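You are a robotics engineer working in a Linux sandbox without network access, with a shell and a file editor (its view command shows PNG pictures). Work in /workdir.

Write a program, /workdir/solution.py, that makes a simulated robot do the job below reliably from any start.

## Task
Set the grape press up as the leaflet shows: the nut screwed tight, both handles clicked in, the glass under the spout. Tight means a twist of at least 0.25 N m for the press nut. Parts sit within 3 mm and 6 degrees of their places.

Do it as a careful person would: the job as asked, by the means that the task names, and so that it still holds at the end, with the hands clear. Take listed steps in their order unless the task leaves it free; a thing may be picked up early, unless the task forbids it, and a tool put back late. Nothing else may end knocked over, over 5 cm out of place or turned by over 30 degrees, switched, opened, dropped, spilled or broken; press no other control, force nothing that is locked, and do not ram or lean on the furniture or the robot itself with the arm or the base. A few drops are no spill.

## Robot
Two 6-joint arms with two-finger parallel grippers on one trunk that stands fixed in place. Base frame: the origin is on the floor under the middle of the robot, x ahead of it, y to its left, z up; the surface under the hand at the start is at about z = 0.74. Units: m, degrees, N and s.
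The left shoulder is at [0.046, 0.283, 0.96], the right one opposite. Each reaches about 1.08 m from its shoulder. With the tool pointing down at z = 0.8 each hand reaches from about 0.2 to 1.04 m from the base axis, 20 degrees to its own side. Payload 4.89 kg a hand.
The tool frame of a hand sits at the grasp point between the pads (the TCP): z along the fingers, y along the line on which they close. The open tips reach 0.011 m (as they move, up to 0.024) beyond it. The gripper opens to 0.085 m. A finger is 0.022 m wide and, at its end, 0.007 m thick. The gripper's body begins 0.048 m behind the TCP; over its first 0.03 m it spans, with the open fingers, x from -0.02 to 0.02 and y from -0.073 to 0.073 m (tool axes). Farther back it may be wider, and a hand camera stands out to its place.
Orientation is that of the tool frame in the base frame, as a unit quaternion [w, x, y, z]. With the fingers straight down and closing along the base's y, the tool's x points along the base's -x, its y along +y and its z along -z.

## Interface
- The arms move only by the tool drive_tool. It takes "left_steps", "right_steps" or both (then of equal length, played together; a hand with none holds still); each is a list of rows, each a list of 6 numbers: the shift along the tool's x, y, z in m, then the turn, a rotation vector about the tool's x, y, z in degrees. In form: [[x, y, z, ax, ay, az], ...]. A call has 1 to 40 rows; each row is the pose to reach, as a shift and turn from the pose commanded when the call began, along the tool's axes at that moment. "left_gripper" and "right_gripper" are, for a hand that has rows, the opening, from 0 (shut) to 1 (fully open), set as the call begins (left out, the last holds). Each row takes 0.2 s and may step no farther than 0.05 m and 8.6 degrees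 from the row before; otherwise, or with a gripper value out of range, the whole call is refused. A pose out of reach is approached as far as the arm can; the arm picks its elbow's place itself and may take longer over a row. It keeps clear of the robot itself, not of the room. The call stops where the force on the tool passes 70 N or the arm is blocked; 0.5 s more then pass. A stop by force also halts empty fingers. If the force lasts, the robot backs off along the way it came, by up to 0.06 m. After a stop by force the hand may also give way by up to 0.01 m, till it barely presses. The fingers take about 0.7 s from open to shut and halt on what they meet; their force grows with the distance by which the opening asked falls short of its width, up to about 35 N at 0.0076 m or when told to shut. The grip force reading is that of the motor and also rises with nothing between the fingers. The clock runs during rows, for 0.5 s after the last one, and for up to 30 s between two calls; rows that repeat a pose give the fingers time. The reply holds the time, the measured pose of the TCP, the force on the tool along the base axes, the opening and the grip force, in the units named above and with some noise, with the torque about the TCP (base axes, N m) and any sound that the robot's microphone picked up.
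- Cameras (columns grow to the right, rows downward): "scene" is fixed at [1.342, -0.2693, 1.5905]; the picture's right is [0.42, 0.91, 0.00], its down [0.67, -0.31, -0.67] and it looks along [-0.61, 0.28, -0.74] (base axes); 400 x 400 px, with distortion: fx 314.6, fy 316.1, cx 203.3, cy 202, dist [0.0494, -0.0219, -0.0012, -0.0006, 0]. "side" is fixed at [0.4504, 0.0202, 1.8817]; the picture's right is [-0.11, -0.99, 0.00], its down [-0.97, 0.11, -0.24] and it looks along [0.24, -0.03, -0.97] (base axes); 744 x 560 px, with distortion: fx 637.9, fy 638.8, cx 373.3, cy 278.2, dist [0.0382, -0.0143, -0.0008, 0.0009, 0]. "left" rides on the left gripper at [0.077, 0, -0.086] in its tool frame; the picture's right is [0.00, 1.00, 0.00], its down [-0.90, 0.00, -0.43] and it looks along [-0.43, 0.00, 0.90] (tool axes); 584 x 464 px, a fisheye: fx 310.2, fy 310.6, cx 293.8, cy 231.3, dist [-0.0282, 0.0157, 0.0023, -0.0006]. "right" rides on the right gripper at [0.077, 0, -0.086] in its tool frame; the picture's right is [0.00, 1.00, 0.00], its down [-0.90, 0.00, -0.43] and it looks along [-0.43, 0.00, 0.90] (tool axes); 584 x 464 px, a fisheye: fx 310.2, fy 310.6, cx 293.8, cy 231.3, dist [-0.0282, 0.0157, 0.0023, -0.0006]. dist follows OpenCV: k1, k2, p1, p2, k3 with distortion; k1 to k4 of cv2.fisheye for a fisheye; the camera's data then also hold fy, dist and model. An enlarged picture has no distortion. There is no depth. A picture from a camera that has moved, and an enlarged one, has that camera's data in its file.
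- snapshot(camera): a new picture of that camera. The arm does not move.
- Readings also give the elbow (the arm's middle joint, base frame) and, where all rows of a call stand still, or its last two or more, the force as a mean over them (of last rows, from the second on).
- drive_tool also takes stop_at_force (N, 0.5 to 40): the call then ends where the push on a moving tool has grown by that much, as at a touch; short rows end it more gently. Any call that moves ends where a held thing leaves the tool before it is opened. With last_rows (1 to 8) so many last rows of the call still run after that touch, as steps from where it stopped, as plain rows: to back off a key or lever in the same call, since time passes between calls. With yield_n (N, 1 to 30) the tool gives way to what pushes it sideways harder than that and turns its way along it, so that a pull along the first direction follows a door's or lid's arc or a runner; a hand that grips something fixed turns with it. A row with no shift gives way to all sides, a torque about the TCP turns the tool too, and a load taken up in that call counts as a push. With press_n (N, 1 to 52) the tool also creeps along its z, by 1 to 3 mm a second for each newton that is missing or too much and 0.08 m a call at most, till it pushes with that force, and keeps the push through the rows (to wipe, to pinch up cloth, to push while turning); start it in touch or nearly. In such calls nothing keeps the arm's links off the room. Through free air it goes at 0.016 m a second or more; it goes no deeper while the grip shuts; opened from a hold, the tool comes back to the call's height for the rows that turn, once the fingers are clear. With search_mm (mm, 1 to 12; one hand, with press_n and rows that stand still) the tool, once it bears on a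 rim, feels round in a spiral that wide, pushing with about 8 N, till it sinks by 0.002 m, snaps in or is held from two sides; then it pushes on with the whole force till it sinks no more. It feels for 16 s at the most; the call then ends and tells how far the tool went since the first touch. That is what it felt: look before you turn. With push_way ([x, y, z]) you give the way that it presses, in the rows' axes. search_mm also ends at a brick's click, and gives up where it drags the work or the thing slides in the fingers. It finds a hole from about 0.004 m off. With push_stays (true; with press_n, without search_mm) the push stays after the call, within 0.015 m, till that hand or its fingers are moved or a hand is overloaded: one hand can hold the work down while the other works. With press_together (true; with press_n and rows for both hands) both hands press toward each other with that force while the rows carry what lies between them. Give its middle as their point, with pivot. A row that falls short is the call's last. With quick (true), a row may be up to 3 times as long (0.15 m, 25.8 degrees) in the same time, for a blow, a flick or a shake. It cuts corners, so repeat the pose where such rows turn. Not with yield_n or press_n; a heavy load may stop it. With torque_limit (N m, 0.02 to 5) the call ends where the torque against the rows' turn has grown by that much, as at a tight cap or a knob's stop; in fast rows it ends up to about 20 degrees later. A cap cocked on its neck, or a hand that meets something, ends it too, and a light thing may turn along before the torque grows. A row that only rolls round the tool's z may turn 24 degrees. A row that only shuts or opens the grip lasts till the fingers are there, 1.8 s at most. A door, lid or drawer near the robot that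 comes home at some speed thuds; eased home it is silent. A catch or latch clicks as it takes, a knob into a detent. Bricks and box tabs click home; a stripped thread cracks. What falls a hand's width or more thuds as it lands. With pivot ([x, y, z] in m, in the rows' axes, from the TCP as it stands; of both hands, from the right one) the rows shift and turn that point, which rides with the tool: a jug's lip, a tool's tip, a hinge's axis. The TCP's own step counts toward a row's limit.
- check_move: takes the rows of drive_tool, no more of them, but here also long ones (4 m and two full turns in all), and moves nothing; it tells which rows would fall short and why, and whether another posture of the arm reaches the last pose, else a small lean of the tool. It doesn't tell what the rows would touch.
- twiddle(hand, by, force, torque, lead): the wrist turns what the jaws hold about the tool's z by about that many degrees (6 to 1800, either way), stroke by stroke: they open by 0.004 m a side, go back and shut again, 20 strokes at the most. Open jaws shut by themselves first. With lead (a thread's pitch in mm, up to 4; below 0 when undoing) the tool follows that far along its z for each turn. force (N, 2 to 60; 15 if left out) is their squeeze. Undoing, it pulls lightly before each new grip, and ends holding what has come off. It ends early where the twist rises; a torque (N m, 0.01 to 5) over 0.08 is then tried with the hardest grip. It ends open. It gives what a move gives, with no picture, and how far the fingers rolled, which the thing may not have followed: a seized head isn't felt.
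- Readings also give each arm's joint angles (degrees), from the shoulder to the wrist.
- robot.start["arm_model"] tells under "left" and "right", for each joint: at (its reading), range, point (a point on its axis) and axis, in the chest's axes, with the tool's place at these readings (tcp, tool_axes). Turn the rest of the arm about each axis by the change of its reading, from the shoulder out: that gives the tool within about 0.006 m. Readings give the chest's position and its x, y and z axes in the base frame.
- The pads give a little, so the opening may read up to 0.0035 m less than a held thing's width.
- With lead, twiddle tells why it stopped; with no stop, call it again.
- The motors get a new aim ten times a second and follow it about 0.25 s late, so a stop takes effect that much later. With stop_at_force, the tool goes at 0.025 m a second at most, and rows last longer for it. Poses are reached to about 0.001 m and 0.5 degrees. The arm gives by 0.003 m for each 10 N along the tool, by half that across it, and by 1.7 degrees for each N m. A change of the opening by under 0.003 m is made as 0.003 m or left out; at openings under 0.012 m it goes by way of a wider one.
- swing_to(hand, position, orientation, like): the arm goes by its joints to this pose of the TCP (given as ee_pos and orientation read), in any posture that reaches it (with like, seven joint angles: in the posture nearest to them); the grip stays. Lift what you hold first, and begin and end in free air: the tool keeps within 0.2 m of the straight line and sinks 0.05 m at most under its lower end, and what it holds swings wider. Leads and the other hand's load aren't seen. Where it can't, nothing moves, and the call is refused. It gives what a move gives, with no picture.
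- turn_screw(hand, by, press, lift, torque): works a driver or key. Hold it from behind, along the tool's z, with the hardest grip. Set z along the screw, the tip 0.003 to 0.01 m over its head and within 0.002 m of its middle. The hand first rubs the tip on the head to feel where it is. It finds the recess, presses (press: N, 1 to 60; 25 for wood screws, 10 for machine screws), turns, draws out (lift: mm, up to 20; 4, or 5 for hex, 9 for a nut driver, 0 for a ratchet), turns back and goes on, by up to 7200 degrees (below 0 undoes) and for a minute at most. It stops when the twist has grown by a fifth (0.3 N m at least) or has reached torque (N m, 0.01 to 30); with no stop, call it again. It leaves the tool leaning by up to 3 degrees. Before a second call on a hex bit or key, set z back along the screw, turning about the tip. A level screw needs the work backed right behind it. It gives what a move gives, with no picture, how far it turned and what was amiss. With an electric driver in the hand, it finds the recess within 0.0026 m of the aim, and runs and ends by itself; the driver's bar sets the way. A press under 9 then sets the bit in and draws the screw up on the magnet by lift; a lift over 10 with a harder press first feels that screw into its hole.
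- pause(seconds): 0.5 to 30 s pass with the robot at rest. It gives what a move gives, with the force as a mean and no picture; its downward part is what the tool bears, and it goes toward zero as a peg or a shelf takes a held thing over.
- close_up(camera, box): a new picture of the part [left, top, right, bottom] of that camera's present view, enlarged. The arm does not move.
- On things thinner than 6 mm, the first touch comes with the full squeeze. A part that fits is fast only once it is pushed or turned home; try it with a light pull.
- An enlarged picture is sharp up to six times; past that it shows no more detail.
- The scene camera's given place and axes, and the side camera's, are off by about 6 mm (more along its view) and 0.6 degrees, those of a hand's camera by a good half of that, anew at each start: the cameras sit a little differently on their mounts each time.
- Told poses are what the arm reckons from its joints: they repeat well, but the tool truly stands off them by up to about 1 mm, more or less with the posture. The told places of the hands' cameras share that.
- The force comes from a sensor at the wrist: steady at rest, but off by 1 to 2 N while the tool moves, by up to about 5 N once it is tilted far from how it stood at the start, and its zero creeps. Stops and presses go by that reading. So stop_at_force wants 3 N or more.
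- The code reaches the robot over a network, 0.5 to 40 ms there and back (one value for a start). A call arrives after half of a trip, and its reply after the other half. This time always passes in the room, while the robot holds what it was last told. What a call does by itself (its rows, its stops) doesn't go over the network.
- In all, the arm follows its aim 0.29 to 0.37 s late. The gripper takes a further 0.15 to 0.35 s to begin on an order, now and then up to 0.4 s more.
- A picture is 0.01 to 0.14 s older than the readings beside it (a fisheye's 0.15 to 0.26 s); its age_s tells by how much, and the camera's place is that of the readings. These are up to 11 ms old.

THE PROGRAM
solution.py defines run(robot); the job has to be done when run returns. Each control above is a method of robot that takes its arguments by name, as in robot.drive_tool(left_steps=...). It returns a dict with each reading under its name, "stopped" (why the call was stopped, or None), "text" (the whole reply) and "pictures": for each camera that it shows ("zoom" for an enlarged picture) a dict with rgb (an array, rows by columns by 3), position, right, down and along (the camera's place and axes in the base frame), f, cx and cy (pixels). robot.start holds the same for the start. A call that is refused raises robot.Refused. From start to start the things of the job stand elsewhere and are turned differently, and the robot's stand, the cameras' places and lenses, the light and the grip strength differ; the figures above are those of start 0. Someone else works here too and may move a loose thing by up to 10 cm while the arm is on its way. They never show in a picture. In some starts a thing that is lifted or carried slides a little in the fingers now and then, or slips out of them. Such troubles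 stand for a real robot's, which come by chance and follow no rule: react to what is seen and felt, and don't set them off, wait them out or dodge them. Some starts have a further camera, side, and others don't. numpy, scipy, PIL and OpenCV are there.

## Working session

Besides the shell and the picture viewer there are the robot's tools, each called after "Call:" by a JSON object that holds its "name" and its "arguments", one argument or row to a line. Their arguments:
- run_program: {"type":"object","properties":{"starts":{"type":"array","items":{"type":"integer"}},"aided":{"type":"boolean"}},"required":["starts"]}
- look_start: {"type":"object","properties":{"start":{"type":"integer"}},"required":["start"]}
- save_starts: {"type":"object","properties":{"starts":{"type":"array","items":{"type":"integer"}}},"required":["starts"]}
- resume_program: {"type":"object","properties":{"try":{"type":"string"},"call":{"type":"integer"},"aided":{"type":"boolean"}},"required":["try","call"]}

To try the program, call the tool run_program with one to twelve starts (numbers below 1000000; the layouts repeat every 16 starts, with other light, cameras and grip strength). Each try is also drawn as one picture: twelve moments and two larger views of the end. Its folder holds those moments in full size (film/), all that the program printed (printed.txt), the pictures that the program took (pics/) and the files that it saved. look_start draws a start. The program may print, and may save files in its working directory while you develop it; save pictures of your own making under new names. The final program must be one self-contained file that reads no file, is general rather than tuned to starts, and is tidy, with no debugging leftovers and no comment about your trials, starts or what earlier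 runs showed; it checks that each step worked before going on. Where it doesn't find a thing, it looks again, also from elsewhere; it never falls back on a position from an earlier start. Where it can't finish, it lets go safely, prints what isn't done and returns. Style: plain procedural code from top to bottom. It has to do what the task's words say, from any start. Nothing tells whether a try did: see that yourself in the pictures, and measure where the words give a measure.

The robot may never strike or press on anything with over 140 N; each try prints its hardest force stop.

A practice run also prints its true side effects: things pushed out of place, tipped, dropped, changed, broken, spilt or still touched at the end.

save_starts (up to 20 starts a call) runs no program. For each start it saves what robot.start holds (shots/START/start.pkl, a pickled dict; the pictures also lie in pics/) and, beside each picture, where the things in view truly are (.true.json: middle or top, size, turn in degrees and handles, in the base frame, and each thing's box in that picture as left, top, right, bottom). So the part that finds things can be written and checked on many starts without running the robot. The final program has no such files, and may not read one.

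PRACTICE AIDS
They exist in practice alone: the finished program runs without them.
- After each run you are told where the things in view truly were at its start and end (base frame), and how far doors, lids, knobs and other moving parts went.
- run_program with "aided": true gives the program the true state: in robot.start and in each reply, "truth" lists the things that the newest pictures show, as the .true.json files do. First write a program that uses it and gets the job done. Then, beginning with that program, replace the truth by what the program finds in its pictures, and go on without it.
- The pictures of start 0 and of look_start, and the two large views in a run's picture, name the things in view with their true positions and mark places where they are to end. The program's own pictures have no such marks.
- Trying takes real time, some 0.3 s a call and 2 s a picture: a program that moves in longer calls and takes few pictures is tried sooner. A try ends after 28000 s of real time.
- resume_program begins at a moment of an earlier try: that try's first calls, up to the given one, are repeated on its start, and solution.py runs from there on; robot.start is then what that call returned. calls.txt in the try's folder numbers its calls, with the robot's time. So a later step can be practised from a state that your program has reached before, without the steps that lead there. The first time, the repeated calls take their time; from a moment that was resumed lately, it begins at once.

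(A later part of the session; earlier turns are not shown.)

```bash
cd /workdir && cat src/40_fit* src/45_search*
```

```text
# ---------------------------------------------------------------- matching meshes with pictures

def camera_pose(picture):
    axes = np.array([picture["right"], picture["down"], picture["along"]]).T
    return frame(picture["position"], Rotation.from_matrix(axes).as_matrix())


def make_view(picture):
    """An enlarged picture with its camera and its sharp colour gradients."""
    rgb = picture["rgb"].astype(np.float32)
    sharp = cv2.GaussianBlur(rgb, (0, 0), 0.9) - cv2.GaussianBlur(rgb, (0, 0), 3.5)
    dx, dy = cv2.Sobel(sharp, cv2.CV_32F, 1, 0, scale=16), cv2.Sobel(sharp, cv2.CV_32F, 0, 1, scale=16)
    grain = float(np.percentile(np.sqrt((dx ** 2 + dy ** 2).sum(2))[::3, ::3], 35))
    return Record(size=np.array(rgb.shape[1::-1]), dx=dx.round().astype(np.int16), dy=dy.round().astype(np.int16),
                  floor=45 + 1.6 * grain, camera=camera_pose(picture), f=picture["f"],
                  centre=np.array([picture["cx"], picture["cy"]]), screens=np.zeros((0, 3, 3)))


def project(view, points):
    local = apply(inverse(view.camera), points)
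    return local[..., :2] / np.maximum(local[..., 2:], 1e-3) * view.f + view.centre


def rays(view, pixels):
    flat = (np.asarray(pixels, float) - view.centre) / view.f
    return np.concatenate([flat, np.ones(flat.shape[:-1] + (1,))], -1) @ view.camera[:3, :3].T


def on_level(view, pixels, height):
    """Where the rays through these pixels meet a level plane."""
    way, eye = rays(view, pixels), view.camera[:3, 3]
    return eye + way * (height - eye[2]) / np.minimum(way[..., 2:], -1e-3)


def in_picture(view, pixels, margin=3):
    return ((pixels > margin) & (pixels < view.size - 1 - margin)).all(-1)


def hidden(eye, points, triangles, slack=0.7 * MM):
    """Which points lie behind one of the triangles, seen from the eye."""
    triangles = triangles - eye
    a, b, c = triangles[:, 0], triangles[:, 1], triangles[:, 2]
    volume = (a * np.cross(b, c)).sum(1)
    front = volume < -1e-12
    if not front.any() or not len(points):
        return np.zeros(len(points), bool)
    way = (points - eye).astype(np.float32)
    u, v, w = (way @ (np.cross(p[front], q[front]) / volume[front, None]).T.astype(np.float32)
               for p, q in ((b, c), (c, a), (a, b)))
    limit = 1 + slack / np.linalg.norm(way, axis=1, keepdims=True)
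    return ((np.minimum(np.minimum(u, v), w) >= 0) & (u + v + w > limit)).any(1)


def edge_points(view, model, pose, count):
    """Evenly spread points on the model's visible edges, and their directions, in the model's frame."""
    eye = apply(inverse(pose), view.camera[:3, 3])
    sight = unit(eye - model.ends.mean(1))
    facing = (model.normals * sight[:, None]).sum(2) > 0
    shown = (facing[:, 0] != facing[:, 1]) | (model.crease & (facing[:, 0] | model.clear))
    ends = model.ends[shown]
    pixels = project(view, apply(pose, ends))
    lengths = np.minimum(np.linalg.norm(pixels[:, 1] - pixels[:, 0], axis=1), 1000) + 1e-6
    total = np.cumsum(lengths)
    count = int(min(count, total[-1] / 2.5)) + 1
    marks = (np.arange(count) + 0.5) * total[-1] / count
    which = np.searchsorted(total, marks)
    along = ends[which, 1] - ends[which, 0]
    points = ends[which, 1] - along * ((total[which] - marks) / lengths[which])[:, None]
    keep = in_picture(view, project(view, apply(pose, points)))
    if not model.clear:
        keep[keep] = ~hidden(eye, points[keep], model.triangles)
    keep[keep] = ~hidden(view.camera[:3, 3], apply(pose, points[keep]), view.screens)
    return points[keep], unit(along[keep])


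def edge_search(view, pose, points, directions, reach):
    """The picture's edges across each point: their offsets in pixels and strengths from 0 to 1."""
    pixels = project(view, apply(pose, points))
    tangent = unit(project(view, apply(pose, points + directions * 1e-4)) - pixels)
    normal = tangent[:, ::-1] * (1, -1)
    steps = np.arange(-reach - 1, reach + 2)
    line = pixels[:, None] + steps[None, :, None] * normal[:, None]
    dx = dy = 0
    for slide in (-2.2, 0, 2.2):
        at = (line + slide * tangent[:, None]).astype(np.float32)
        dx = dx + cv2.remap(view.dx, at, None, cv2.INTER_LINEAR) / np.float32(3)
        dy = dy + cv2.remap(view.dy, at, None, cv2.INTER_LINEAR) / np.float32(3)
    nx, ny = normal.T.astype(np.float32)[:, :, None, None]
    across = np.sqrt(((dx * nx + dy * ny) ** 2).sum(2))
    askew = np.sqrt(((dx * ny - dy * nx) ** 2).sum(2))
    before, middle, after = across[:, :-2], across[:, 1:-1], across[:, 2:]
    around = cv2.dilate(across, np.ones((1, 9), np.uint8))[:, 1:-1]
    peak = (middle >= before) & (middle > after) & (middle > 0.25 * around)
    offsets = steps[1:-1] + np.clip(0.5 * (before - after) / np.minimum(before + after - 2 * middle, -1e-6), -0.5, 0.5)
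    clean = np.maximum(middle - 1.5 * askew[:, 1:-1], 0)
    strength = peak * clean ** 2 / (clean ** 2 + view.floor ** 2) * np.sqrt(middle / (around + 1e-6))
    return pixels, normal, offsets, strength


def edge_pull(view, pose, points, found, blur):
    """How far, how surely and by what motion each point is drawn to the edges found near it."""
    pixels, normal, offsets, strength = found
    world = apply(pose, points)
    gap = offsets - ((project(view, world) - pixels) * normal).sum(1)[:, None]
    share = strength * np.exp(-0.5 * (gap / blur) ** 2)
    total = share.sum(1)
    local = apply(inverse(view.camera), world)
    slope = np.c_[normal, -(normal * local[:, :2]).sum(1) / local[:, 2]] * view.f / local[:, 2:]
    push = slope @ view.camera[:3, :3].T
    by_pose = np.c_[push, np.cross(world - pose[:3, 3], push)]
    by_camera = -np.c_[slope, np.cross(local, slope)]
    return (share * gap).sum(1) / (total + 1e-9), total / (total + 0.25), np.c_[by_pose, by_camera]


def blur_stages(views, pose, reach):
    """Ever smaller blurs (in pixels), beginning with one that bridges an error of reach."""
    scale = sum(view.f / np.linalg.norm(view.camera[:3, 3] - pose[:3, 3]) for view in views) / max(len(views), 1)
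    first = max(reach * scale * 0.6, 1.5)
    return np.geomspace(first, 1.0, int(np.ceil(np.log(first) / np.log(1.9))) + 1)


def fit_pose(views, model, start, reach, spread=(20, 20, 20, 30, 30, 30), count=260, calibrate=False):
    """The pose near start at which the model's edges lie on those of the views.

    spread tells how far start may be off along and about the frame's axes, in mm and degrees.
    With calibrate, the views' camera is moved on its mount as well.
    """
    spread = np.r_[spread, (8, 8, 8, 1, 1, 1) if calibrate else np.full(6, 1e-4)]
    stiffness = 1 / (spread * np.tile([MM] * 3 + [np.radians(1)] * 3, 2)) ** 2
    pose = start
    for blur in blur_stages(views, start, reach):
        seen = []
        for view in views:
            points, directions = edge_points(view, model, pose, count)
            if len(points) > 5:
                seen.append((view, points, edge_search(view, pose, points, directions, int(2.5 * blur) + 3)))
        for _ in range(6):
            matrix, side = np.diag(stiffness), -stiffness * np.r_[difference(pose, start), np.zeros(6)]
            for view, points, found in seen:
                gap, weight, slopes = edge_pull(view, pose, points, found, blur)
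                weighted = slopes.T * weight * 40 / (260 * blur ** 2)
                matrix, side = matrix + weighted @ slopes, side + weighted @ gap
            step = 1.3 * np.linalg.solve(matrix, side)
            pose = nudged(pose, step[:6])
            for view in views if calibrate else ():
                view.camera = view.camera @ nudged(np.eye(4), step[6:])
    return pose


def edge_marks(views, model, pose, count, slack):
    """For points on the model's visible edges: how well the views bear them out (0 to 1), and their directions."""
    marks, lines = np.zeros(0), np.zeros((0, 3))
    for view in views:
        points, directions = edge_points(view, model, pose, count)
        if len(points) > 5:
            _, _, offsets, strength = edge_search(view, pose, points, directions, 5)
            marks = np.r_[marks, (strength * np.exp(-0.5 * (offsets / slack) ** 2)).max(1)]
            lines = np.r_[lines, directions]
    return marks, lines


def evidence(views, model, pose):
    """The length of the edges that the views bear out, less some for those that they don't."""
    return (edge_marks(views, model, pose, 3000, 1.6)[0] - 0.3).sum()


def support(views, model, pose, count=300, slack=1.3):
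    """The share of the model's visible edges that the views bear out, for the direction in which it is least."""
    marks, lines = edge_marks(views, model, pose, count, slack)
    across = np.eye(3) - lines[:, :, None] * lines[:, None]
    borne = np.tensordot(marks, across, 1) + 3 * np.eye(3) * marks.sum() / (len(marks) + 1)
    weakest = np.linalg.eigvals(np.linalg.solve(across.sum(0) + 3 * np.eye(3), borne)).real.min()
    return float(weakest * min(len(marks) / 60, 1))
# ---------------------------------------------------------------- searching pictures for things

BINS = 8
LEVEL = 0.005


def thin_edges(view, mask):
    """The pixels on a picture's edges, the edges' directions there and their strengths from 0 to 1."""
    dx, dy = view.dx.astype(np.float32), view.dy.astype(np.float32)
    xx, xy, yy = (cv2.GaussianBlur((a * b).sum(2), (0, 0), 1.0) for a, b in ((dx, dx), (dx, dy), (dy, dy)))
    size = np.hypot(xx - yy, 2 * xy) ** 0.5
    angle = 0.5 * np.arctan2(2 * xy, xx - yy)
    normal = np.dstack([np.cos(angle), np.sin(angle)])
    pixels = np.indices(size.shape, np.float32)[::-1].transpose(1, 2, 0)
    beside = np.maximum(*(cv2.remap(size, pixels + side * normal, None, cv2.INTER_LINEAR) for side in BOTH))
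    around = cv2.dilate(size, np.ones((9, 9), np.uint8))
    keep = (mask > 0) & (size >= beside) & (size > 0.6 * view.floor) & (size > 0.3 * around)
    return pixels[keep], normal[keep][:, ::-1] * (1, -1), size[keep] ** 2 / (size[keep] ** 2 + (1.5 * view.floor) ** 2)


def on_long_line(pixels, tangents, length):
    """Which of these edge pixels line up with more than so many others."""
    long = np.zeros(len(pixels), bool)
    for angle in np.radians(np.arange(0, 180, 0.4)):
        normal = np.array([np.cos(angle), np.sin(angle)])
        along = np.flatnonzero(np.abs(tangents @ normal) < 0.15)
        lane = (pixels[along] @ normal + 1000).astype(int)
        counts = np.convolve(np.bincount(lane, minlength=1), (1, 1, 1), "same")
        long[along[counts[lane] > length]] = True
    return long


def open_ground(view, covers):
    """A mask of the pixels that neither the fingers nor these sets of triangles cover."""
    mask = np.zeros(view.size[::-1], np.uint8)
    mask[4:-4, 4:-4] = 1
    for triangles in [view.screens, *covers]:
        ahead = (apply(inverse(view.camera), triangles)[..., 2] > 0.02).all(1)
        for corners in project(view, triangles[ahead]).astype(np.int32):
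            cv2.fillConvexPoly(mask, corners, 0)
    return cv2.erode(mask, np.ones((7, 7), np.uint8))


def level_edges(view, mask, floor, longest):
    """A view's edge pixels with their strengths and the bins of their directions, taken as level.
    Straight edges over the longest length hardly count."""
    pixels, tangents, strength = thin_edges(view, mask)
    if longest:
        strength[on_long_line(pixels, tangents, longest * view.f / (view.camera[2, 3] - floor))] *= 0.3
    way = on_level(view, pixels + tangents, floor) - on_level(view, pixels, floor)
    return pixels, strength, np.arctan2(way[:, 1], way[:, 0]) * BINS / np.pi


def edge_volume(views, low, high, cell, covers=(), longest=None):
    """How well the views agree on a level edge, by height, direction and place within a box."""
    shape = np.ceil((high - low)[:2] / cell).astype(int)
    heights = np.arange(low[2], high[2] + LEVEL, LEVEL)
    places = np.indices(shape).transpose(1, 2, 0) * cell + low[:2]
    masks = [open_ground(view, covers) for view in views]
    edges = [level_edges(view, mask, low[2], longest) for view, mask in zip(views, masks)]
    volume = Record(marks=np.zeros((len(heights), BINS, *shape), np.uint16), low=low, cell=cell)
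    for level, height in enumerate(heights):
        total, seen = np.zeros((BINS, *shape), np.float32), np.zeros(shape, np.float32)
        for view, mask, (pixels, strength, bins) in zip(views, masks, edges):
            cells = np.round((on_level(view, pixels, height) - low)[:, :2] / cell).astype(int)
            inside = ((cells >= 0) & (cells < shape)).all(1)
            marks = np.zeros((BINS, *shape), np.float32)
            for near in (np.floor(bins), np.floor(bins) + 1):
                share = strength * np.minimum(1.4 * (1 - np.abs(bins - near)), 1)
                np.maximum.at(marks, (near[inside].astype(int) % BINS, *cells[inside].T), share[inside].astype(np.float32))
            marks = np.array([np.minimum(2.2 * cv2.GaussianBlur(mark, (0, 0), 1.0), 1) for mark in marks])
            total += np.maximum(marks - 0.5 * np.roll(marks, BINS // 2, 0), 0)
            at = project(view, np.dstack([places, np.full(shape, height)])).astype(np.float32)
            seen += cv2.remap(mask, at, None, cv2.INTER_NEAREST)
        volume.marks[level] = 200 * total / (seen + 0.4)
    return volume


def top_outline(model, axes, count):
    """Points and directions on the edges that the model, turned so, shows from above: so many that run
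    lengthwise, then as many that run crosswise."""
    above = Record(camera=frame((0, 0, 3), turn((180, 0, 0))), f=8000, centre=np.array([1000, 1000]),
                   size=np.array([2000, 2000]), screens=np.zeros((0, 3, 3)))
    points, directions = edge_points(above, model, frame(axes=axes), 2000)
    runs = np.abs(directions @ axes.T)
    lengthwise = runs[:, :2].argmax(1) == np.ptp(model.corners @ axes[:2].T, axis=0).argmax()
    groups = [np.flatnonzero(group & (runs[:, 2] < 0.7)) for group in (lengthwise, ~lengthwise)]
    groups = [group if len(group) else np.arange(len(points)) for group in groups]
    chosen = np.concatenate([group[np.linspace(0, len(group) - 1, count).astype(int)] for group in groups])
    return points[chosen], directions[chosen]


def footprint(volume, model, pose, scale):
    """The outline in the volume's cells of the model at this pose, scaled about its middle."""
    corners = apply(pose, model.middle + scale * (model.corners - model.middle))
    return cv2.convexHull(np.round((corners - volume.low)[:, 1::-1] / volume.cell).astype(np.int32))


def best_matches(volume, kind, rest, floors, count):
    """The poses of a kind, lying in this rest at one of the floors' heights or leaning, that match the volume best."""
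    levels, _, rows, columns = volume.marks.shape
    border = int(2 * kind.model.radius / volume.cell) + 2
    marks = np.pad(volume.marks, ((0, 0), (0, 0), (border, border + 1), (border, 0))).reshape(levels, BINS, -1)
    width = columns + border
    best, winner, poses = np.zeros(rows * width, np.uint16), np.zeros(rows * width, np.uint16), []
    lying, yaws = turn((*rest[:2], 0)), np.arange(*rest[2:], np.degrees(1.7 * volume.cell / kind.model.radius))
    leans = [(np.eye(3), floor) for floor in floors]
    leans += [(turn((0, 0, way)) @ turn((lean, 0, 0)) @ turn((0, 0, -way)), min(floors))
              for lean in kind.leans for way in range(0, 360, 45) if rest in kind.rests]
    points, directions = top_outline(kind.model, lying, 32)
    for yaw, (lean, floor) in product(yaws, leans):
        axes = turn((0, 0, yaw)) @ lean @ lying
        pose = frame(-axes @ kind.model.middle * (1, 1, 0) + (floor - (kind.model.corners @ axes[2]).min()) * UP, axes)
        at, way = apply(pose, points), directions @ axes.T
        offsets = (np.round(at[:, :2] / volume.cell).astype(int) + border) @ (width, 1)
        heights = np.round((at[:, 2] - volume.low[2]) / LEVEL).astype(int)
        bins = np.round(np.arctan2(way[:, 1], way[:, 0]) * BINS / np.pi).astype(int) % BINS
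        sums = np.zeros((2, rows * width), np.uint16)
        for k in np.flatnonzero((heights >= 0) & (heights < levels)):
            sums[k // 32] += marks[heights[k], bins[k], offsets[k]:offsets[k] + rows * width]
        score = sums[0] + np.minimum(*sums)
        winner[score > best] = len(poses)
        np.maximum(best, score, out=best)
        poses.append(pose)
    best, winner = best.reshape(rows, width)[:, :columns].copy(), winner.reshape(rows, width)
    matches = []
    for _ in range(count):
        row, column = np.unravel_index(best.argmax(), best.shape)
        matches.append(shift(*(volume.low[:2] + volume.cell * np.array([row, column]))) @ poses[winner[row, column]])
        cv2.fillConvexPoly(best, footprint(volume, kind.model, matches[-1], 0.6 if kind.model.radius < 0.1 else 0.1), 0)
        cv2.circle(best, (int(column), int(row)), 4, 0, -1)
    return matches


def erase(volume, thing):
    """Take a thing's own edges out of the volume."""
    volume.marks *= cv2.fillConvexPoly(np.ones(volume.marks.shape[2:], np.uint8), footprint(volume, thing.model, thing.pose, 1), 0)


def views_of(views, model, pose):
    return [view for view in views if in_picture(view, project(view, apply(pose, model.middle)), -20).any()
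            or model.radius > 0.1]


def best_fit(views, kind, start, reach, twins=()):
    """The thing of this kind near start, tried also after the twins' turns."""
    spread = (5, 5, 5, 10, 10, 10) if kind.leans else (9, 9, 1, 0.2, 0.2, 5)
    views = views_of(views, kind.model, start)
    poses = [fit_pose(views, kind.model, start @ twin, reach, spread) for twin in [np.eye(4), *twins]]
    pose = max(poses, key=lambda pose: evidence(views, kind.model, pose)) if twins else poses[0]
    return Record(kind=kind, model=kind.model, pose=pose, support=support(views, kind.model, pose))


def pick_out(views, volume, kind, floors, count, others, trust=lambda thing: 1, tumbled=False):
    """Up to count things of a kind that the views bear out and that don't run into the others.
    Less is made of a part that no two views show whole, and of one that isn't fully trusted."""
    fits = [best_fit(views, kind, match, 2 * volume.cell) for rest in [*kind.rests, *kind.tumbles * tumbled]
            for match in best_matches(volume, kind, rest, floors, 8 + 4 * count if rest in kind.rests else 2)]
    fits = [best_fit(views, kind, fit.pose, 2 * volume.cell, kind.twins) if kind.twins else fit
            for fit in fits if fit.support > 0.6 * kind.least]
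    for fit in fits:
        corners = apply(fit.pose, kind.model.corners)
        whole = sum(in_picture(view, project(view, corners)).all() for view in views)
        fit.support *= trust(fit) * ((0.6, 0.85, 1)[min(whole, 2)] if kind.grips else 1)
    found = []
    for thing in sorted(fits, key=lambda thing: -thing.support):
        if len(found) < count and thing.support > kind.least and not any(
                overlap(thing, other) for other in [*others, *found]):
            found.append(thing)
    return found


def overlap(thing, other):
    """Whether a good share of the thing lies within the other's box."""
    local = apply(inverse(other.pose) @ thing.pose, thing.model.skin)
    inside = np.min([depth_outside(bulk, apply(inverse(bulk.pose), local)) for bulk in other.model.bulks], 0)
    return (inside < (2 * MM if other.model is thing.model else -2 * MM)).mean() > 0.2
```

```bash
cd /workdir && cat src/50_arm*
```

```text
# ---------------------------------------------------------------- the arms

FULLY_OPEN = 0.085
LINK_RADIUS = 0.065


def make_arm(job, name):
    """An arm with its lengths, taken from the robot's own model of it."""
    start = job.robot.start
    model, picture = start["arm_model"][name], start["pictures"][name]
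    chest = frame(start["chest position"], np.array(start["chest axes"]).T)
    base, shoulder, _, elbow, housing, knuckle, flange = apply(chest, model["point"])
    across, tcp = chest[:3, :3] @ model["axis"][1], apply(chest, model["tcp"])
    way = unit(tcp - flange)
    wrist = tcp + way * ((knuckle - tcp) @ way)
    return Record(job=job, name=name, side=np.sign(base[1]), base=base, offset=(wrist - base) @ across,
                  crank=(shoulder - base) @ across,
                  upper=np.linalg.norm(np.cross(elbow - shoulder, across)),
                  fore=np.linalg.norm(np.cross(housing - elbow, across)),
                  link=np.linalg.norm(wrist - knuckle), length=np.linalg.norm(tcp - wrist),
                  lens=(picture["f"], np.array([picture["cx"], picture["cy"]]), np.array(picture["rgb"].shape[1::-1])),
                  mount=inverse(tool_pose(start, name)) @ camera_pose(picture), correction=np.eye(4),
                  aim=tool_pose(start, name), opening=FULLY_OPEN, held=None, grip=None, grasp=None)


def tool_pose(reply, name):
    w, x, y, z = reply[name + "_orientation"]
    return frame(reply[name + "_ee_pos"], Rotation.from_quat([x, y, z, w]).as_matrix())


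def reading(arm, what):
    return np.array(arm.job.reply[f"{arm.name}_{what}"])


def other_arm(arm):
    return next(other for other in arm.job.arms if other is not arm)


def wrist_frame(arm, place, way):
    """The wrist's place, the directions along and across the arm, and that of the wrist's middle link."""
    wrist = place - arm.length * way
    out = wrist - arm.base
    azimuth = np.arctan2(out[1], out[0]) - np.arcsin(np.clip(arm.offset / np.hypot(out[0], out[1]), -1, 1))
    ahead, across = np.array([np.cos(azimuth), np.sin(azimuth), 0]), np.array([-np.sin(azimuth), np.cos(azimuth), 0])
    return wrist, ahead, across, unit(np.cross(way, across))


def rolled(arm, place, way, roll):
    """The tool's pose for a place, a direction of the fingers and an angle of the last joint."""
    back = -turn(way * roll) @ wrist_frame(arm, place, way)[3]
    return frame(place, np.array([back, np.cross(way, back), way]).T)


def posture(arm, pose):
    """The last joint's angle, points along the links, and how easy the pose is (below 0: out of reach)."""
    way = pose[:3, 2]
    wrist, ahead, across, link = wrist_frame(arm, pose[:3, 3], way)
    knuckle = wrist - arm.link * link
    housing = knuckle - arm.offset * across
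    span = np.linalg.norm(housing - arm.base)
    line = (housing - arm.base) / span
    part = min((span ** 2 + arm.upper ** 2 - arm.fore ** 2) / (2 * span), arm.upper)
    elbow = arm.base + part * line + np.sqrt(arm.upper ** 2 - part ** 2) * np.cross(line, across)
    roll = float(np.degrees(np.arctan2(pose[:3, 1] @ link, -pose[:3, 0] @ link)))
    ease = min((arm.upper + arm.fore - 0.012 - span) / 0.06, (170 - abs(roll)) / 20,
               (65 - abs(angle_between(way, across) - 90)) / 25, (wrist[0] - 0.27) / 0.06, (span - 0.2) / 0.06, 1)
    chain = np.array([arm.base + arm.crank * across, elbow + arm.crank * across, elbow, housing, knuckle, wrist,
                      wrist + 0.06 * way])
    return Record(roll=roll, ease=ease, links=np.linspace(chain[:-1], chain[1:], 6).reshape(-1, 3))


def hand_at(opening):
    return gripper(round(min(opening, FULLY_OPEN) / MM))


def hand_of(arm):
    return Record(model=hand_at(arm.opening), pose=arm.aim)


def obstacles(arm, *ignored):
    """All that is known to stand about, with the other hand."""
    known = [thing for thing in arm.job.things if thing.pose is not None and thing not in (arm.held, *ignored)]
    return known + [hand_of(other_arm(arm))]


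def link_room(stance, other):
    return np.linalg.norm(stance.links[:, None] - other.links, axis=2).min() - 2 * LINK_RADIUS


def stance_room(stance, pose, skin, things, limit):
    """The free room between the things and an arm with these points on its tool, up to limit."""
    limit = min(limit, clearance(stance.links, things, limit + LINK_RADIUS) - LINK_RADIUS)
    return clearance(apply(pose, skin), things, limit) if limit > 0 else limit


def room(arm, pose, skin, things, limit):
    """The free room round the arm, also toward the other one; below 0 if it can't stand so."""
    stance, other = posture(arm, pose), other_arm(arm)
    if stance.ease < 0:
        return -1.0
    return stance_room(stance, pose, skin, things, min(limit, link_room(stance, posture(other, other.aim))))


def carried_skin(arm, opening):
    """Points on the hand and on what it holds, in the tool's frame. An empty hand is to open so wide."""
    if arm.held:
        return np.concatenate([hand_at(arm.opening).skin[::3], apply(arm.grasp, arm.held.model.skin[::2])])
    return hand_at(opening).skin[::3]


def straight(start, end, step=0.04, angle=7.5):
    """Poses along the straight way from start to end."""
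    change = difference(end, start)
    count = int(max(np.linalg.norm(change[:3]) / step, np.degrees(np.linalg.norm(change[3:])) / angle)) + 1
    return [nudged(start, change * (k + 1) / count) for k in range(count)]


def sweep(arm, start, end):
    """Poses along a straight line on which the last joint turns evenly, and so stays within its range."""
    first, last = posture(arm, start).roll, posture(arm, end).roll
    lean = turn_vector(swing(start[:3, 2], end[:3, 2]))
    count = 1
    while True:
        poses = [rolled(arm, start[:3, 3] + (end - start)[:3, 3] * share, turn(lean * share) @ start[:3, 2],
                        first + (last - first) * share) for share in np.linspace(0, 1, count + 1)]
        steps = np.array([difference(b, a) for a, b in zip(poses, poses[1:])])
        excess = max(np.linalg.norm(steps[:, :3], axis=1).max() / 0.04, np.linalg.norm(steps[:, 3:], axis=1).max() / 0.135)
        if excess <= 1 or count > 150:
            return poses[1:]
        count = int(count * excess) + 1


def route(arm, goal, opening=FULLY_OPEN):
    """The lowest way to goal that stays in reach and clear of everything, or None."""
    things, skin = obstacles(arm), carried_skin(arm, opening)
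    ends = (arm.aim, goal)
    rooms = [room(arm, end, skin, things, 0.03) for end in ends]
    if rooms[1] < 0:
        return None

    def free(pose, care):
        need = care * min(0.025, *(0.7 * near - MM + 0.2 * np.linalg.norm((pose - end)[:2, 3])
                                   for near, end in zip(np.maximum(rooms, 0), ends)))
        return room(arm, pose, skin, things, need + MM) >= need

    def above(end, height, pull, plumb):
        place = end[:3, 3] + pull * unit((arm.base - end[:3, 3]) * (1, 1, 0))
        place[2] = max(place[2], height)
        return rolled(arm, place, -UP if plumb else end[:3, 2], posture(arm, end).roll)

    for care, plumb, pull in product((1, 0.4), (False, True), (0, 0.05, 0.11, 0.18)):
        for height in TABLE_HEIGHT + np.array([0, 0.13, 0.19, 0.25, 0.3, 0.35, 0.41]):
            stops = [arm.aim, above(arm.aim, height, pull, plumb), above(goal, height, pull, plumb), goal]
            legs = [sweep(arm, a, b) for a, b in zip(stops, stops[1:]) if not np.allclose(a, b, atol=1e-4)]
            poses = [pose for leg in legs for pose in leg + leg[-1:]] or [goal]
            if all(free(pose, care) for pose in poses[::-4]) and all(free(pose, care) for pose in poses):
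                return poses
    return None


def drive(arm, poses, opening=None, **options):
    """Lead the tool through the poses, in as many calls as they need; returns why it stopped, or None."""
    job = arm.job
    if opening is not None:
        options[arm.name + "_gripper"] = float(np.clip(opening / FULLY_OPEN, 0, 1))
    while poses:
        rows = []
        for pose in poses[:40]:
            step = inverse(arm.aim) @ pose
            row = np.r_[step[:3, 3], turn_vector(step[:3, :3])]
            if np.linalg.norm(row[3:]) > 170:
                break
            rows.append(row.round(6).tolist())
        job.reply = job.robot.drive_tool(**{arm.name + "_steps": rows}, **options)
        last, poses = poses[len(rows) - 1], poses[len(rows):]
        measured, stopped = tool_pose(job.reply, arm.name), job.reply["stopped"]
        error = difference(measured, last)
        astray = np.linalg.norm(error[:3]) > 2 * MM or np.linalg.norm(error[3:]) > 0.02
        arm.aim = measured if stopped or astray or "press_n" in options else nudged(last, 0.25 * error)
        arm.opening = float(np.clip(reading(arm, "grip_width"), 0, FULLY_OPEN))
        if arm.held:
            part, arm.held.pose = arm.held, measured @ arm.grasp
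            if arm.opening < 0.5 * arm.grip.width or "left the tool" in (stopped or ""):
                arm.held = None
                lose(part)
                raise RuntimeError(f"the {part.kind.name} has slipped out of the fingers")
        if stopped:
            return stopped
        if astray and poses:
            poses = straight(arm.aim, poses[0]) + poses[1:]
    return None


def glide(arm, poses, opening=None):
    """Move through free air and come to rest."""
    end = poses[-1]
    for _ in range(3):
        stopped = drive(arm, poses + [end] * 2, opening)
        if stopped:
            raise RuntimeError(f"the {arm.name} arm was stopped: {stopped}")
        if np.linalg.norm((arm.aim - end)[:3, 3]) < 1.5 * MM:
            return
        poses = straight(arm.aim, end, 0.01)
    raise RuntimeError(f"the {arm.name} arm doesn't get there")


def feel(arm, goal, force, step=0.002):
    """Move straight toward goal until something is touched; returns whether it was."""
    return drive(arm, straight(arm.aim, goal, step, 3) + [goal] * 2, stop_at_force=force) is not None


def press_down(arm, poses, force):
    """Lead the tool through the poses while it bears down with this force."""
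    drive(arm, poses, press_n=force, push_way=(-arm.aim[2, :3]).round(4).tolist())


def travel(arm, goal, opening=FULLY_OPEN):
    """Go to goal by a free way, if there is one; returns whether there was."""
    poses = route(arm, goal, opening)
    if poses:
        glide(arm, poses, None if arm.held else opening)
    return bool(poses)


def go_to(arm, goal, opening=FULLY_OPEN):
    """Go to goal, if need be by way of the arm's resting place."""
    if not (travel(arm, goal, opening) or park(arm) and travel(arm, goal, opening)):
        raise RuntimeError(f"there is no free way for the {arm.name} arm")


def park(arm):
    """Take the arm to its resting place; returns whether it is there."""
    goal = rolled(arm, np.array([0.45, 0.52 * arm.side, TABLE_HEIGHT + 0.33]), -UP, 0)
    return np.linalg.norm((goal - arm.aim)[:3, 3]) < 0.01 or travel(arm, goal)


# ---------------------------------------------------------------- the hand cameras

def look(arm, centre=None, radius=None):
    """A view enlarged on the ball round centre; without one, on all that the fingers leave free."""
    focal, middle, size = arm.lens
    pixel, half = np.array([middle[0], 0.32 * size[1]]), 0.32 * size[1]
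    if centre is not None:
        local = apply(inverse(arm.aim @ arm.mount @ arm.correction), centre)
        pixel = middle + focal * np.radians(angle_between(local, UP)) * unit(local[:2])
        half = np.clip(focal * np.arctan(radius / np.linalg.norm(local)), 50, 170)
    pixel = np.clip(pixel, half, size - 1 - half)
    box = [int(round(edge)) for edge in np.r_[pixel - half, pixel + half]]
    view = make_view(arm.job.robot.close_up(camera=arm.name, box=box)["pictures"]["zoom"])
    view.tool = frame(reading(arm, "ee_pos"), view.camera[:3, :3] @ arm.mount[:3, :3].T)
    view.camera = view.tool @ arm.mount @ arm.correction
    view.screens = apply(view.tool, hand_at(arm.opening).screens)
    return view


def vantage(arm, target, distance, azimuth, slant):
    """The tool's pose from which its camera sees target along azimuth, slant degrees from the vertical."""
    axes = turn((0, 0, azimuth)) @ turn((0, 180 + 12 - slant, 0))
    sight = axes @ turn((0, -12, 0)) @ UP
    return frame(target - distance * sight - axes @ arm.mount[:3, 3], axes)
```

```bash
cd /workdir && cat src/60_find*
```

```text
# ---------------------------------------------------------------- looking at things

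def covers_of(job, thing):
    """The triangles of all that may hide some of this thing."""
    near = [other for other in job.things if other is not thing and other.pose is not None
            and other.model not in (TABLE, BOARD) and not other.model.clear
            and np.linalg.norm(centre_of(other) - centre_of(thing)) < other.model.radius + thing.model.radius + 0.12]
    near += [hand_of(arm) for arm in job.arms if arm.held is thing]
    return np.concatenate([np.zeros((0, 3, 3))] + [apply(other.pose, other.model.triangles) for other in near])


def screened(job, views, thing):
    covers = covers_of(job, thing)
    return [changed(view, screens=np.concatenate([view.screens, covers])) for view in views]


def vantages(arm, thing, distance, slants, count):
    """Free poses with a good sight of the thing that differ as much as they can, the nearest first."""
    things, skin, covers = obstacles(arm), carried_skin(arm, FULLY_OPEN), covers_of(arm.job, thing)
    marks = apply(thing.pose, thing.model.skin[::len(thing.model.skin) // 40])
    poses = [vantage(arm, centre_of(thing), distance, azimuth, slant) for azimuth in range(-180, 180, 30) for slant in slants]
    poses = [pose for pose in poses if posture(arm, pose).ease > 0.3 and room(arm, pose, skin, things, 0.03) > 0.025]
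    if not poses:
        return []
    sight = np.array([1 - hidden((pose @ arm.mount)[:3, 3], marks, covers).mean() for pose in poses])
    rolls = np.array([posture(arm, pose).roll for pose in poses])
    apart = np.array([[angle_between((a @ arm.mount)[:3, 2], (b @ arm.mount)[:3, 2]) for b in poses] for a in poses])
    apart = np.minimum(apart, 55) - np.abs(rolls) / 30
    here = posture(arm, arm.aim).roll
    chosen = [int(np.argmax(sight - np.abs(rolls - here) / 900))]
    while len(chosen) < min(count, len(poses)):
        chosen.append(int(np.argmax(apart[chosen].min(0) * sight)))
    return [poses[k] for k in sorted(chosen, key=lambda k: rolls[k], reverse=bool(here > rolls[chosen].mean()))]


def gather(arm, poses, *focus):
    """Views from those of the poses to which there is a free way."""
    return [look(arm, *focus) for pose in poses if travel(arm, pose)]


def close_views(arm, thing, slants, count, radius):
    """Views from several sides of the ball with this radius round a thing."""
    for distance in (0.2, 0.26, 0.33):
        poses = vantages(arm, thing, distance, slants, count)
        if len(poses) == count:
            break
    return gather(arm, poses, centre_of(thing), radius)


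def overview(arm, targets, distance):
    """Wide views of these places from high above."""
    poses = []
    for target in targets:
        choice = [vantage(arm, np.array(target), distance, 0, slant) for slant in range(12, 50, 5)]
        poses += [pose for pose in choice if posture(arm, pose).ease > 0.2][:1]
    return gather(arm, poses)


def refit(job, views, thing, twins=()):
    """Correct a thing's pose by close views; returns whether they show it."""
    views = screened(job, views, thing)
    found = best_fit(views, thing.kind, thing.pose, 0.005, twins)
    borne = sorted(support([view], thing.model, found.pose) for view in views)
    print("refit", thing.kind.name, show(found.pose), round(found.support, 2), np.round(borne, 2))
    if len(views) < 2 or found.support < 0.9 * thing.kind.least or borne[-2] < 0.6 * thing.kind.least:
        return False
    thing.pose = found.pose
    return True


def call_arm(job, place):
    """The arm on whose side of the press this place lies; the other one is sent out of its way."""
    arm = job.arms[0 if place[1] > job.press.pose[1, 3] else 1]
    park(other_arm(arm))
    return arm


# ---------------------------------------------------------------- the press

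def on_press(job, part):
    return inverse(job.press.pose) @ part.pose


def lies_on_press(job, part):
    place = apply(inverse(job.press.pose), centre_of(part))
    return np.linalg.norm(place[:2]) < 0.115 and place[2] > 0.07


def set_press(job, pose):
    """Note where the press is, and with it all that is mounted on it."""
    for part in job.parts:
        if part.seat:
            part.pose = pose @ on_press(job, part)
    job.press.pose = pose


def refit_press(job, views, reach, mounted=()):
    """Correct the press's pose by views of it and of these mounted parts; returns whether all views show it."""
    model = joined([Record(model=FINE_PRESS, pose=np.eye(4))]
                   + [Record(model=part.model, pose=on_press(job, part)) for part in mounted if not part.model.clear])
    views = screened(job, views, job.press)
    spread = (reach / MM, reach / MM, 0.7, 0.15, 0.15, reach / MM / 2)
    pose = fit_pose(views, model, job.press.pose, reach, spread, 1200)
    borne = [support([view], model, pose, 1200, 1.6) for view in views]
    print("press", step_text(pose, job.press.pose), np.round(borne, 2))
    if not views or min(borne) < 0.33:
        return False
    set_press(job, pose)
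    return True


def find_press(arm):
    job = arm.job
    for x, y in ((0.66, 0.03), (0.56, 0.12), (0.76, 0.12), (0.66, -0.1)):
        views = overview(arm, [(x, y * arm.side, TABLE_HEIGHT + 0.1)], 0.42)
        volume = edge_volume(views, np.array([0.3, -0.4, TABLE_HEIGHT]), np.array([1.0, 0.4, TABLE_HEIGHT + 0.15]), 0.004)
        found = pick_out(views, volume, PRESS_KIND, [TABLE_HEIGHT], 1, [])
        if found:
            print("found press", show(found[0].pose), round(found[0].support, 2))
            return set_press(job, found[0].pose)
    raise RuntimeError("the press isn't to be seen")


def sight_press(arm):
    """See from several sides where the press stands; if it has moved far, find it anew."""
    job = arm.job
    for _ in range(3):
        views = gather(arm, vantages(arm, job.press, 0.32, (12, 32, 50), 3), centre_of(job.press), 0.125)
        if refit_press(job, views, 0.002) or refit_press(job, views, 0.014):
            return
        find_press(arm)
    raise RuntimeError("the press can't be made out")


def calibrate(arm):
    """Find how the arm's camera truly sits on its mount, from views of the press."""
    job, loose = arm.job, (20, 20, 1, 0.1, 0.1, 5)
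    for _ in range(4):
        find_press(arm)
        poses = vantages(arm, job.press, 0.3, (12, 32, 55), 4) + vantages(arm, job.press, 0.23, (12, 32), 3)[::-1]
        views = gather(arm, poses, centre_of(job.press), 0.125)
        pose = job.press.pose
        for reach in (0.014, 0.008, 0.004):
            pose = fit_pose(views, PRESS, pose, reach, loose, 500, True)
            pose = fit_pose(views, FINE_PRESS, pose, 0.002, loose, 1200, True)
        borne = [support([view], FINE_PRESS, pose, 1200) for view in views]
        print("calibration", arm.name, np.round(borne, 2))
        if len(views) > 3 and min(borne) > max(0.3, 0.6 * max(borne)):
            arm.correction = inverse(views[0].tool @ arm.mount) @ views[0].camera
            return set_press(job, pose)
    raise RuntimeError(f"the {arm.name} camera can't be calibrated")


# ---------------------------------------------------------------- the things on the table

NEAR_PLACES = ((0.54, 0.2), (0.69, 0.2), (0.84, 0.2), (0.84, 0.36), (0.69, 0.36), (0.54, 0.36))
ALL_PLACES = ((0.44, 0.02), (0.44, 0.17), (0.6, 0.17), (0.76, 0.17), (0.9, 0.02), (0.9, 0.17), (0.9, 0.33), (0.76, 0.33),
              (0.76, 0.47), (0.6, 0.47), (0.6, 0.33), (0.44, 0.33), (0.44, 0.47))


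def survey(arm, places):
    """Wide views of places on the arm's side of the table, told by their x and their way out from the press."""
    middle = arm.job.press.pose[1, 3]
    return overview(arm, [(x, middle + arm.side * y, TABLE_HEIGHT) for x, y in places], 0.39)


def search_box(views):
    """The corners of the space above the table that these views show."""
    corners = np.concatenate([on_level(view, [(0, 0), (0, 1), (1, 0), (1, 1)] * view.size, TABLE_HEIGHT) for view in views])
    return (np.r_[np.maximum(corners.min(0)[:2], (0.3, -0.7)), TABLE_HEIGHT],
            np.r_[np.minimum(corners.max(0)[:2], (1.1, 0.7)), TABLE_HEIGHT + 0.07])


def busy_patterns(job):
    """The triangles of the basket and the print, whose many edges would mislead a search."""
    return [apply(thing.pose, top.triangles) for thing, top in ((job.press, PRESS_TOP), (job.leaflet, LEAFLET_TOP))
            if thing.pose is not None]


def find_leaflet(job, views):
    """Find the leaflet anew; returns whether it was found."""
    volume = edge_volume(views, *search_box(views), 0.003, [apply(job.press.pose, PRESS_TOP.triangles)])
    for found in pick_out(views, volume, LEAFLET_KIND, [TABLE_HEIGHT], 1, [job.press]):
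        job.leaflet.pose = found.pose
        print("found leaflet", show(found.pose), round(found.support, 2))
    return job.leaflet.pose is not None


def find_boards(job, views):
    """Find the two parts boards, which bear the stands and the holder."""
    def trust(board):
        return 1 if any(clearance(fixture.pose[None, :3, 3], [board], 0.01) < 0.008
                        for fixture in job.fixtures if fixture.pose is not None) else 0.5

    volume = edge_volume(views, *search_box(views), 0.003, busy_patterns(job))
    for board, found in zip(job.boards, pick_out(views, volume, BOARD_KIND, [TABLE_HEIGHT], 2, [job.press], trust)):
        board.pose = frame((*found.pose[:2, 3], TABLE_HEIGHT), found.pose[:3, :3])
        print("found board", show(board.pose), round(found.support, 2))


def find_parts(job, views, kinds=SEARCH_ORDER, tumbled=None):
    """Find those parts, and their holders, whose places aren't known. One kind may have tumbled any way up."""
    def trust(part):
        return 0.85 ** sum(kind is part.kind and np.linalg.norm(centre_of(part) - place) < 0.02 for kind, place in job.doubts)

    if not views:
        return
    volume = edge_volume(views, *search_box(views), 0.002, busy_patterns(job), 0.16)
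    small = job.parts + job.fixtures
    for thing in small:
        if thing.pose is not None and thing not in [arm.held for arm in job.arms]:
            erase(volume, thing)
    for kind in kinds:
        missing = [thing for thing in small if thing.kind is kind and thing.pose is None]
        if missing:
            floors = [TABLE_HEIGHT + BOARD_HEIGHT] + [TABLE_HEIGHT] * bool(kind.grips)
            known = [thing for thing in job.things if thing.pose is not None and thing.model is not TABLE]
            for thing, found in zip(missing, pick_out(views, volume, kind, floors, len(missing), known, trust, kind is tumbled)):
                thing.pose = found.pose
                erase(volume, thing)
                print("found", kind.name, show(thing.pose), round(found.support, 2))


def search_round(job, place, kind):
    corners = ((-0.06, -0.07), (0.06, -0.07), (0.06, 0.07), (-0.06, 0.07))
    views = overview(call_arm(job, place), [(place[0] + x, place[1] + y, TABLE_HEIGHT) for x, y in corners], 0.36)
    find_parts(job, views, tumbled=kind)


def search_table(job, kind=None):
    views = []
    for arm in job.arms:
        park(other_arm(arm))
        views += survey(arm, ALL_PLACES)
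    find_parts(job, views, tumbled=kind)
    if job.grate.pose is None:
        job.grate.pose = job.holder.pose


def search_press(arm):
    """Look whether the parts that are missing lie on the press."""
    job, place = arm.job, arm.job.press.pose[:3, 3]
    missing = [part for part in job.parts if part.pose is None]
    if missing:
        views = gather(arm, vantages(arm, job.press, 0.3, (15, 30), 4), place + 0.15 * UP, 0.125)
        volume = edge_volume(views, place + (-0.12, -0.12, 0.08), place + (0.12, 0.12, 0.26), 0.002)
        for part in missing:
            known = [thing for thing in job.things if thing.pose is not None and thing.model is not TABLE]
            sights = screened(job, views, changed(job.press))
            for found in pick_out(sights, volume, part.kind, place[2] + np.arange(0.08, 0.21, 0.005), 1, known, tumbled=True):
                part.pose = found.pose
                print("found on the press", part.kind.name, show(part.pose), round(found.support, 2))


def grounded(job, part, pose):
    """The pose, made to rest on the table, a board or the press's base if the part seems sunk into one."""
    ground = [thing for thing in job.things if thing.model in (TABLE, BOARD, PRESS) and thing.pose is not None]
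    plumb = max((side * axis for axis in pose[:3, :3].T for side in BOTH), key=lambda axis: axis[2])
    middle = frame(apply(pose, part.model.middle))
    flat = middle @ frame(axes=swing(plumb, UP)) @ inverse(middle) @ pose if angle_between(plumb, UP) < 4 else pose
    sunk = -clearance(apply(flat, part.model.skin), ground, 0)
    lifted = raised(flat, sunk)
    return lifted if sunk > 0 and clearance(apply(lifted, part.model.skin), ground, 0) > -0.2 * MM else pose


def lose(part):
    part.last_seen, part.pose, part.seat = centre_of(part), None, None


def locate(job, kind):
    """A loose part of this kind, the arm that is to take it, and close views of it."""
    searched = False
    for _ in range(8):
        loose = [part for part in job.parts if part.kind is kind and not part.seat]
        known = [part for part in loose if part.pose is not None]
        lost = [part for part in loose if part.pose is None and part.last_seen is not None]
        if lost:
            place, lost[0].last_seen = lost[0].last_seen, None
            search_round(job, place, kind)
        elif known:
            part = min(known, key=lambda part: (not lies_on_press(job, part),
                                                len(part.tried) + np.linalg.norm(on_press(job, part)[:2, 3])))
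            arm = call_arm(job, centre_of(part))
            views = close_views(arm, part, (15, 30, 45), 2, part.model.radius + 0.02)
            if refit(job, views, part, kind.twins):
                part.pose = grounded(job, part, part.pose)
                return part, arm, views
            job.doubts.append((kind, centre_of(part)))
            lose(part)
        elif searched:
            break
        else:
            search_table(job, kind)
            searched = True
    raise RuntimeError(f"no loose {kind.name} is to be seen")
```

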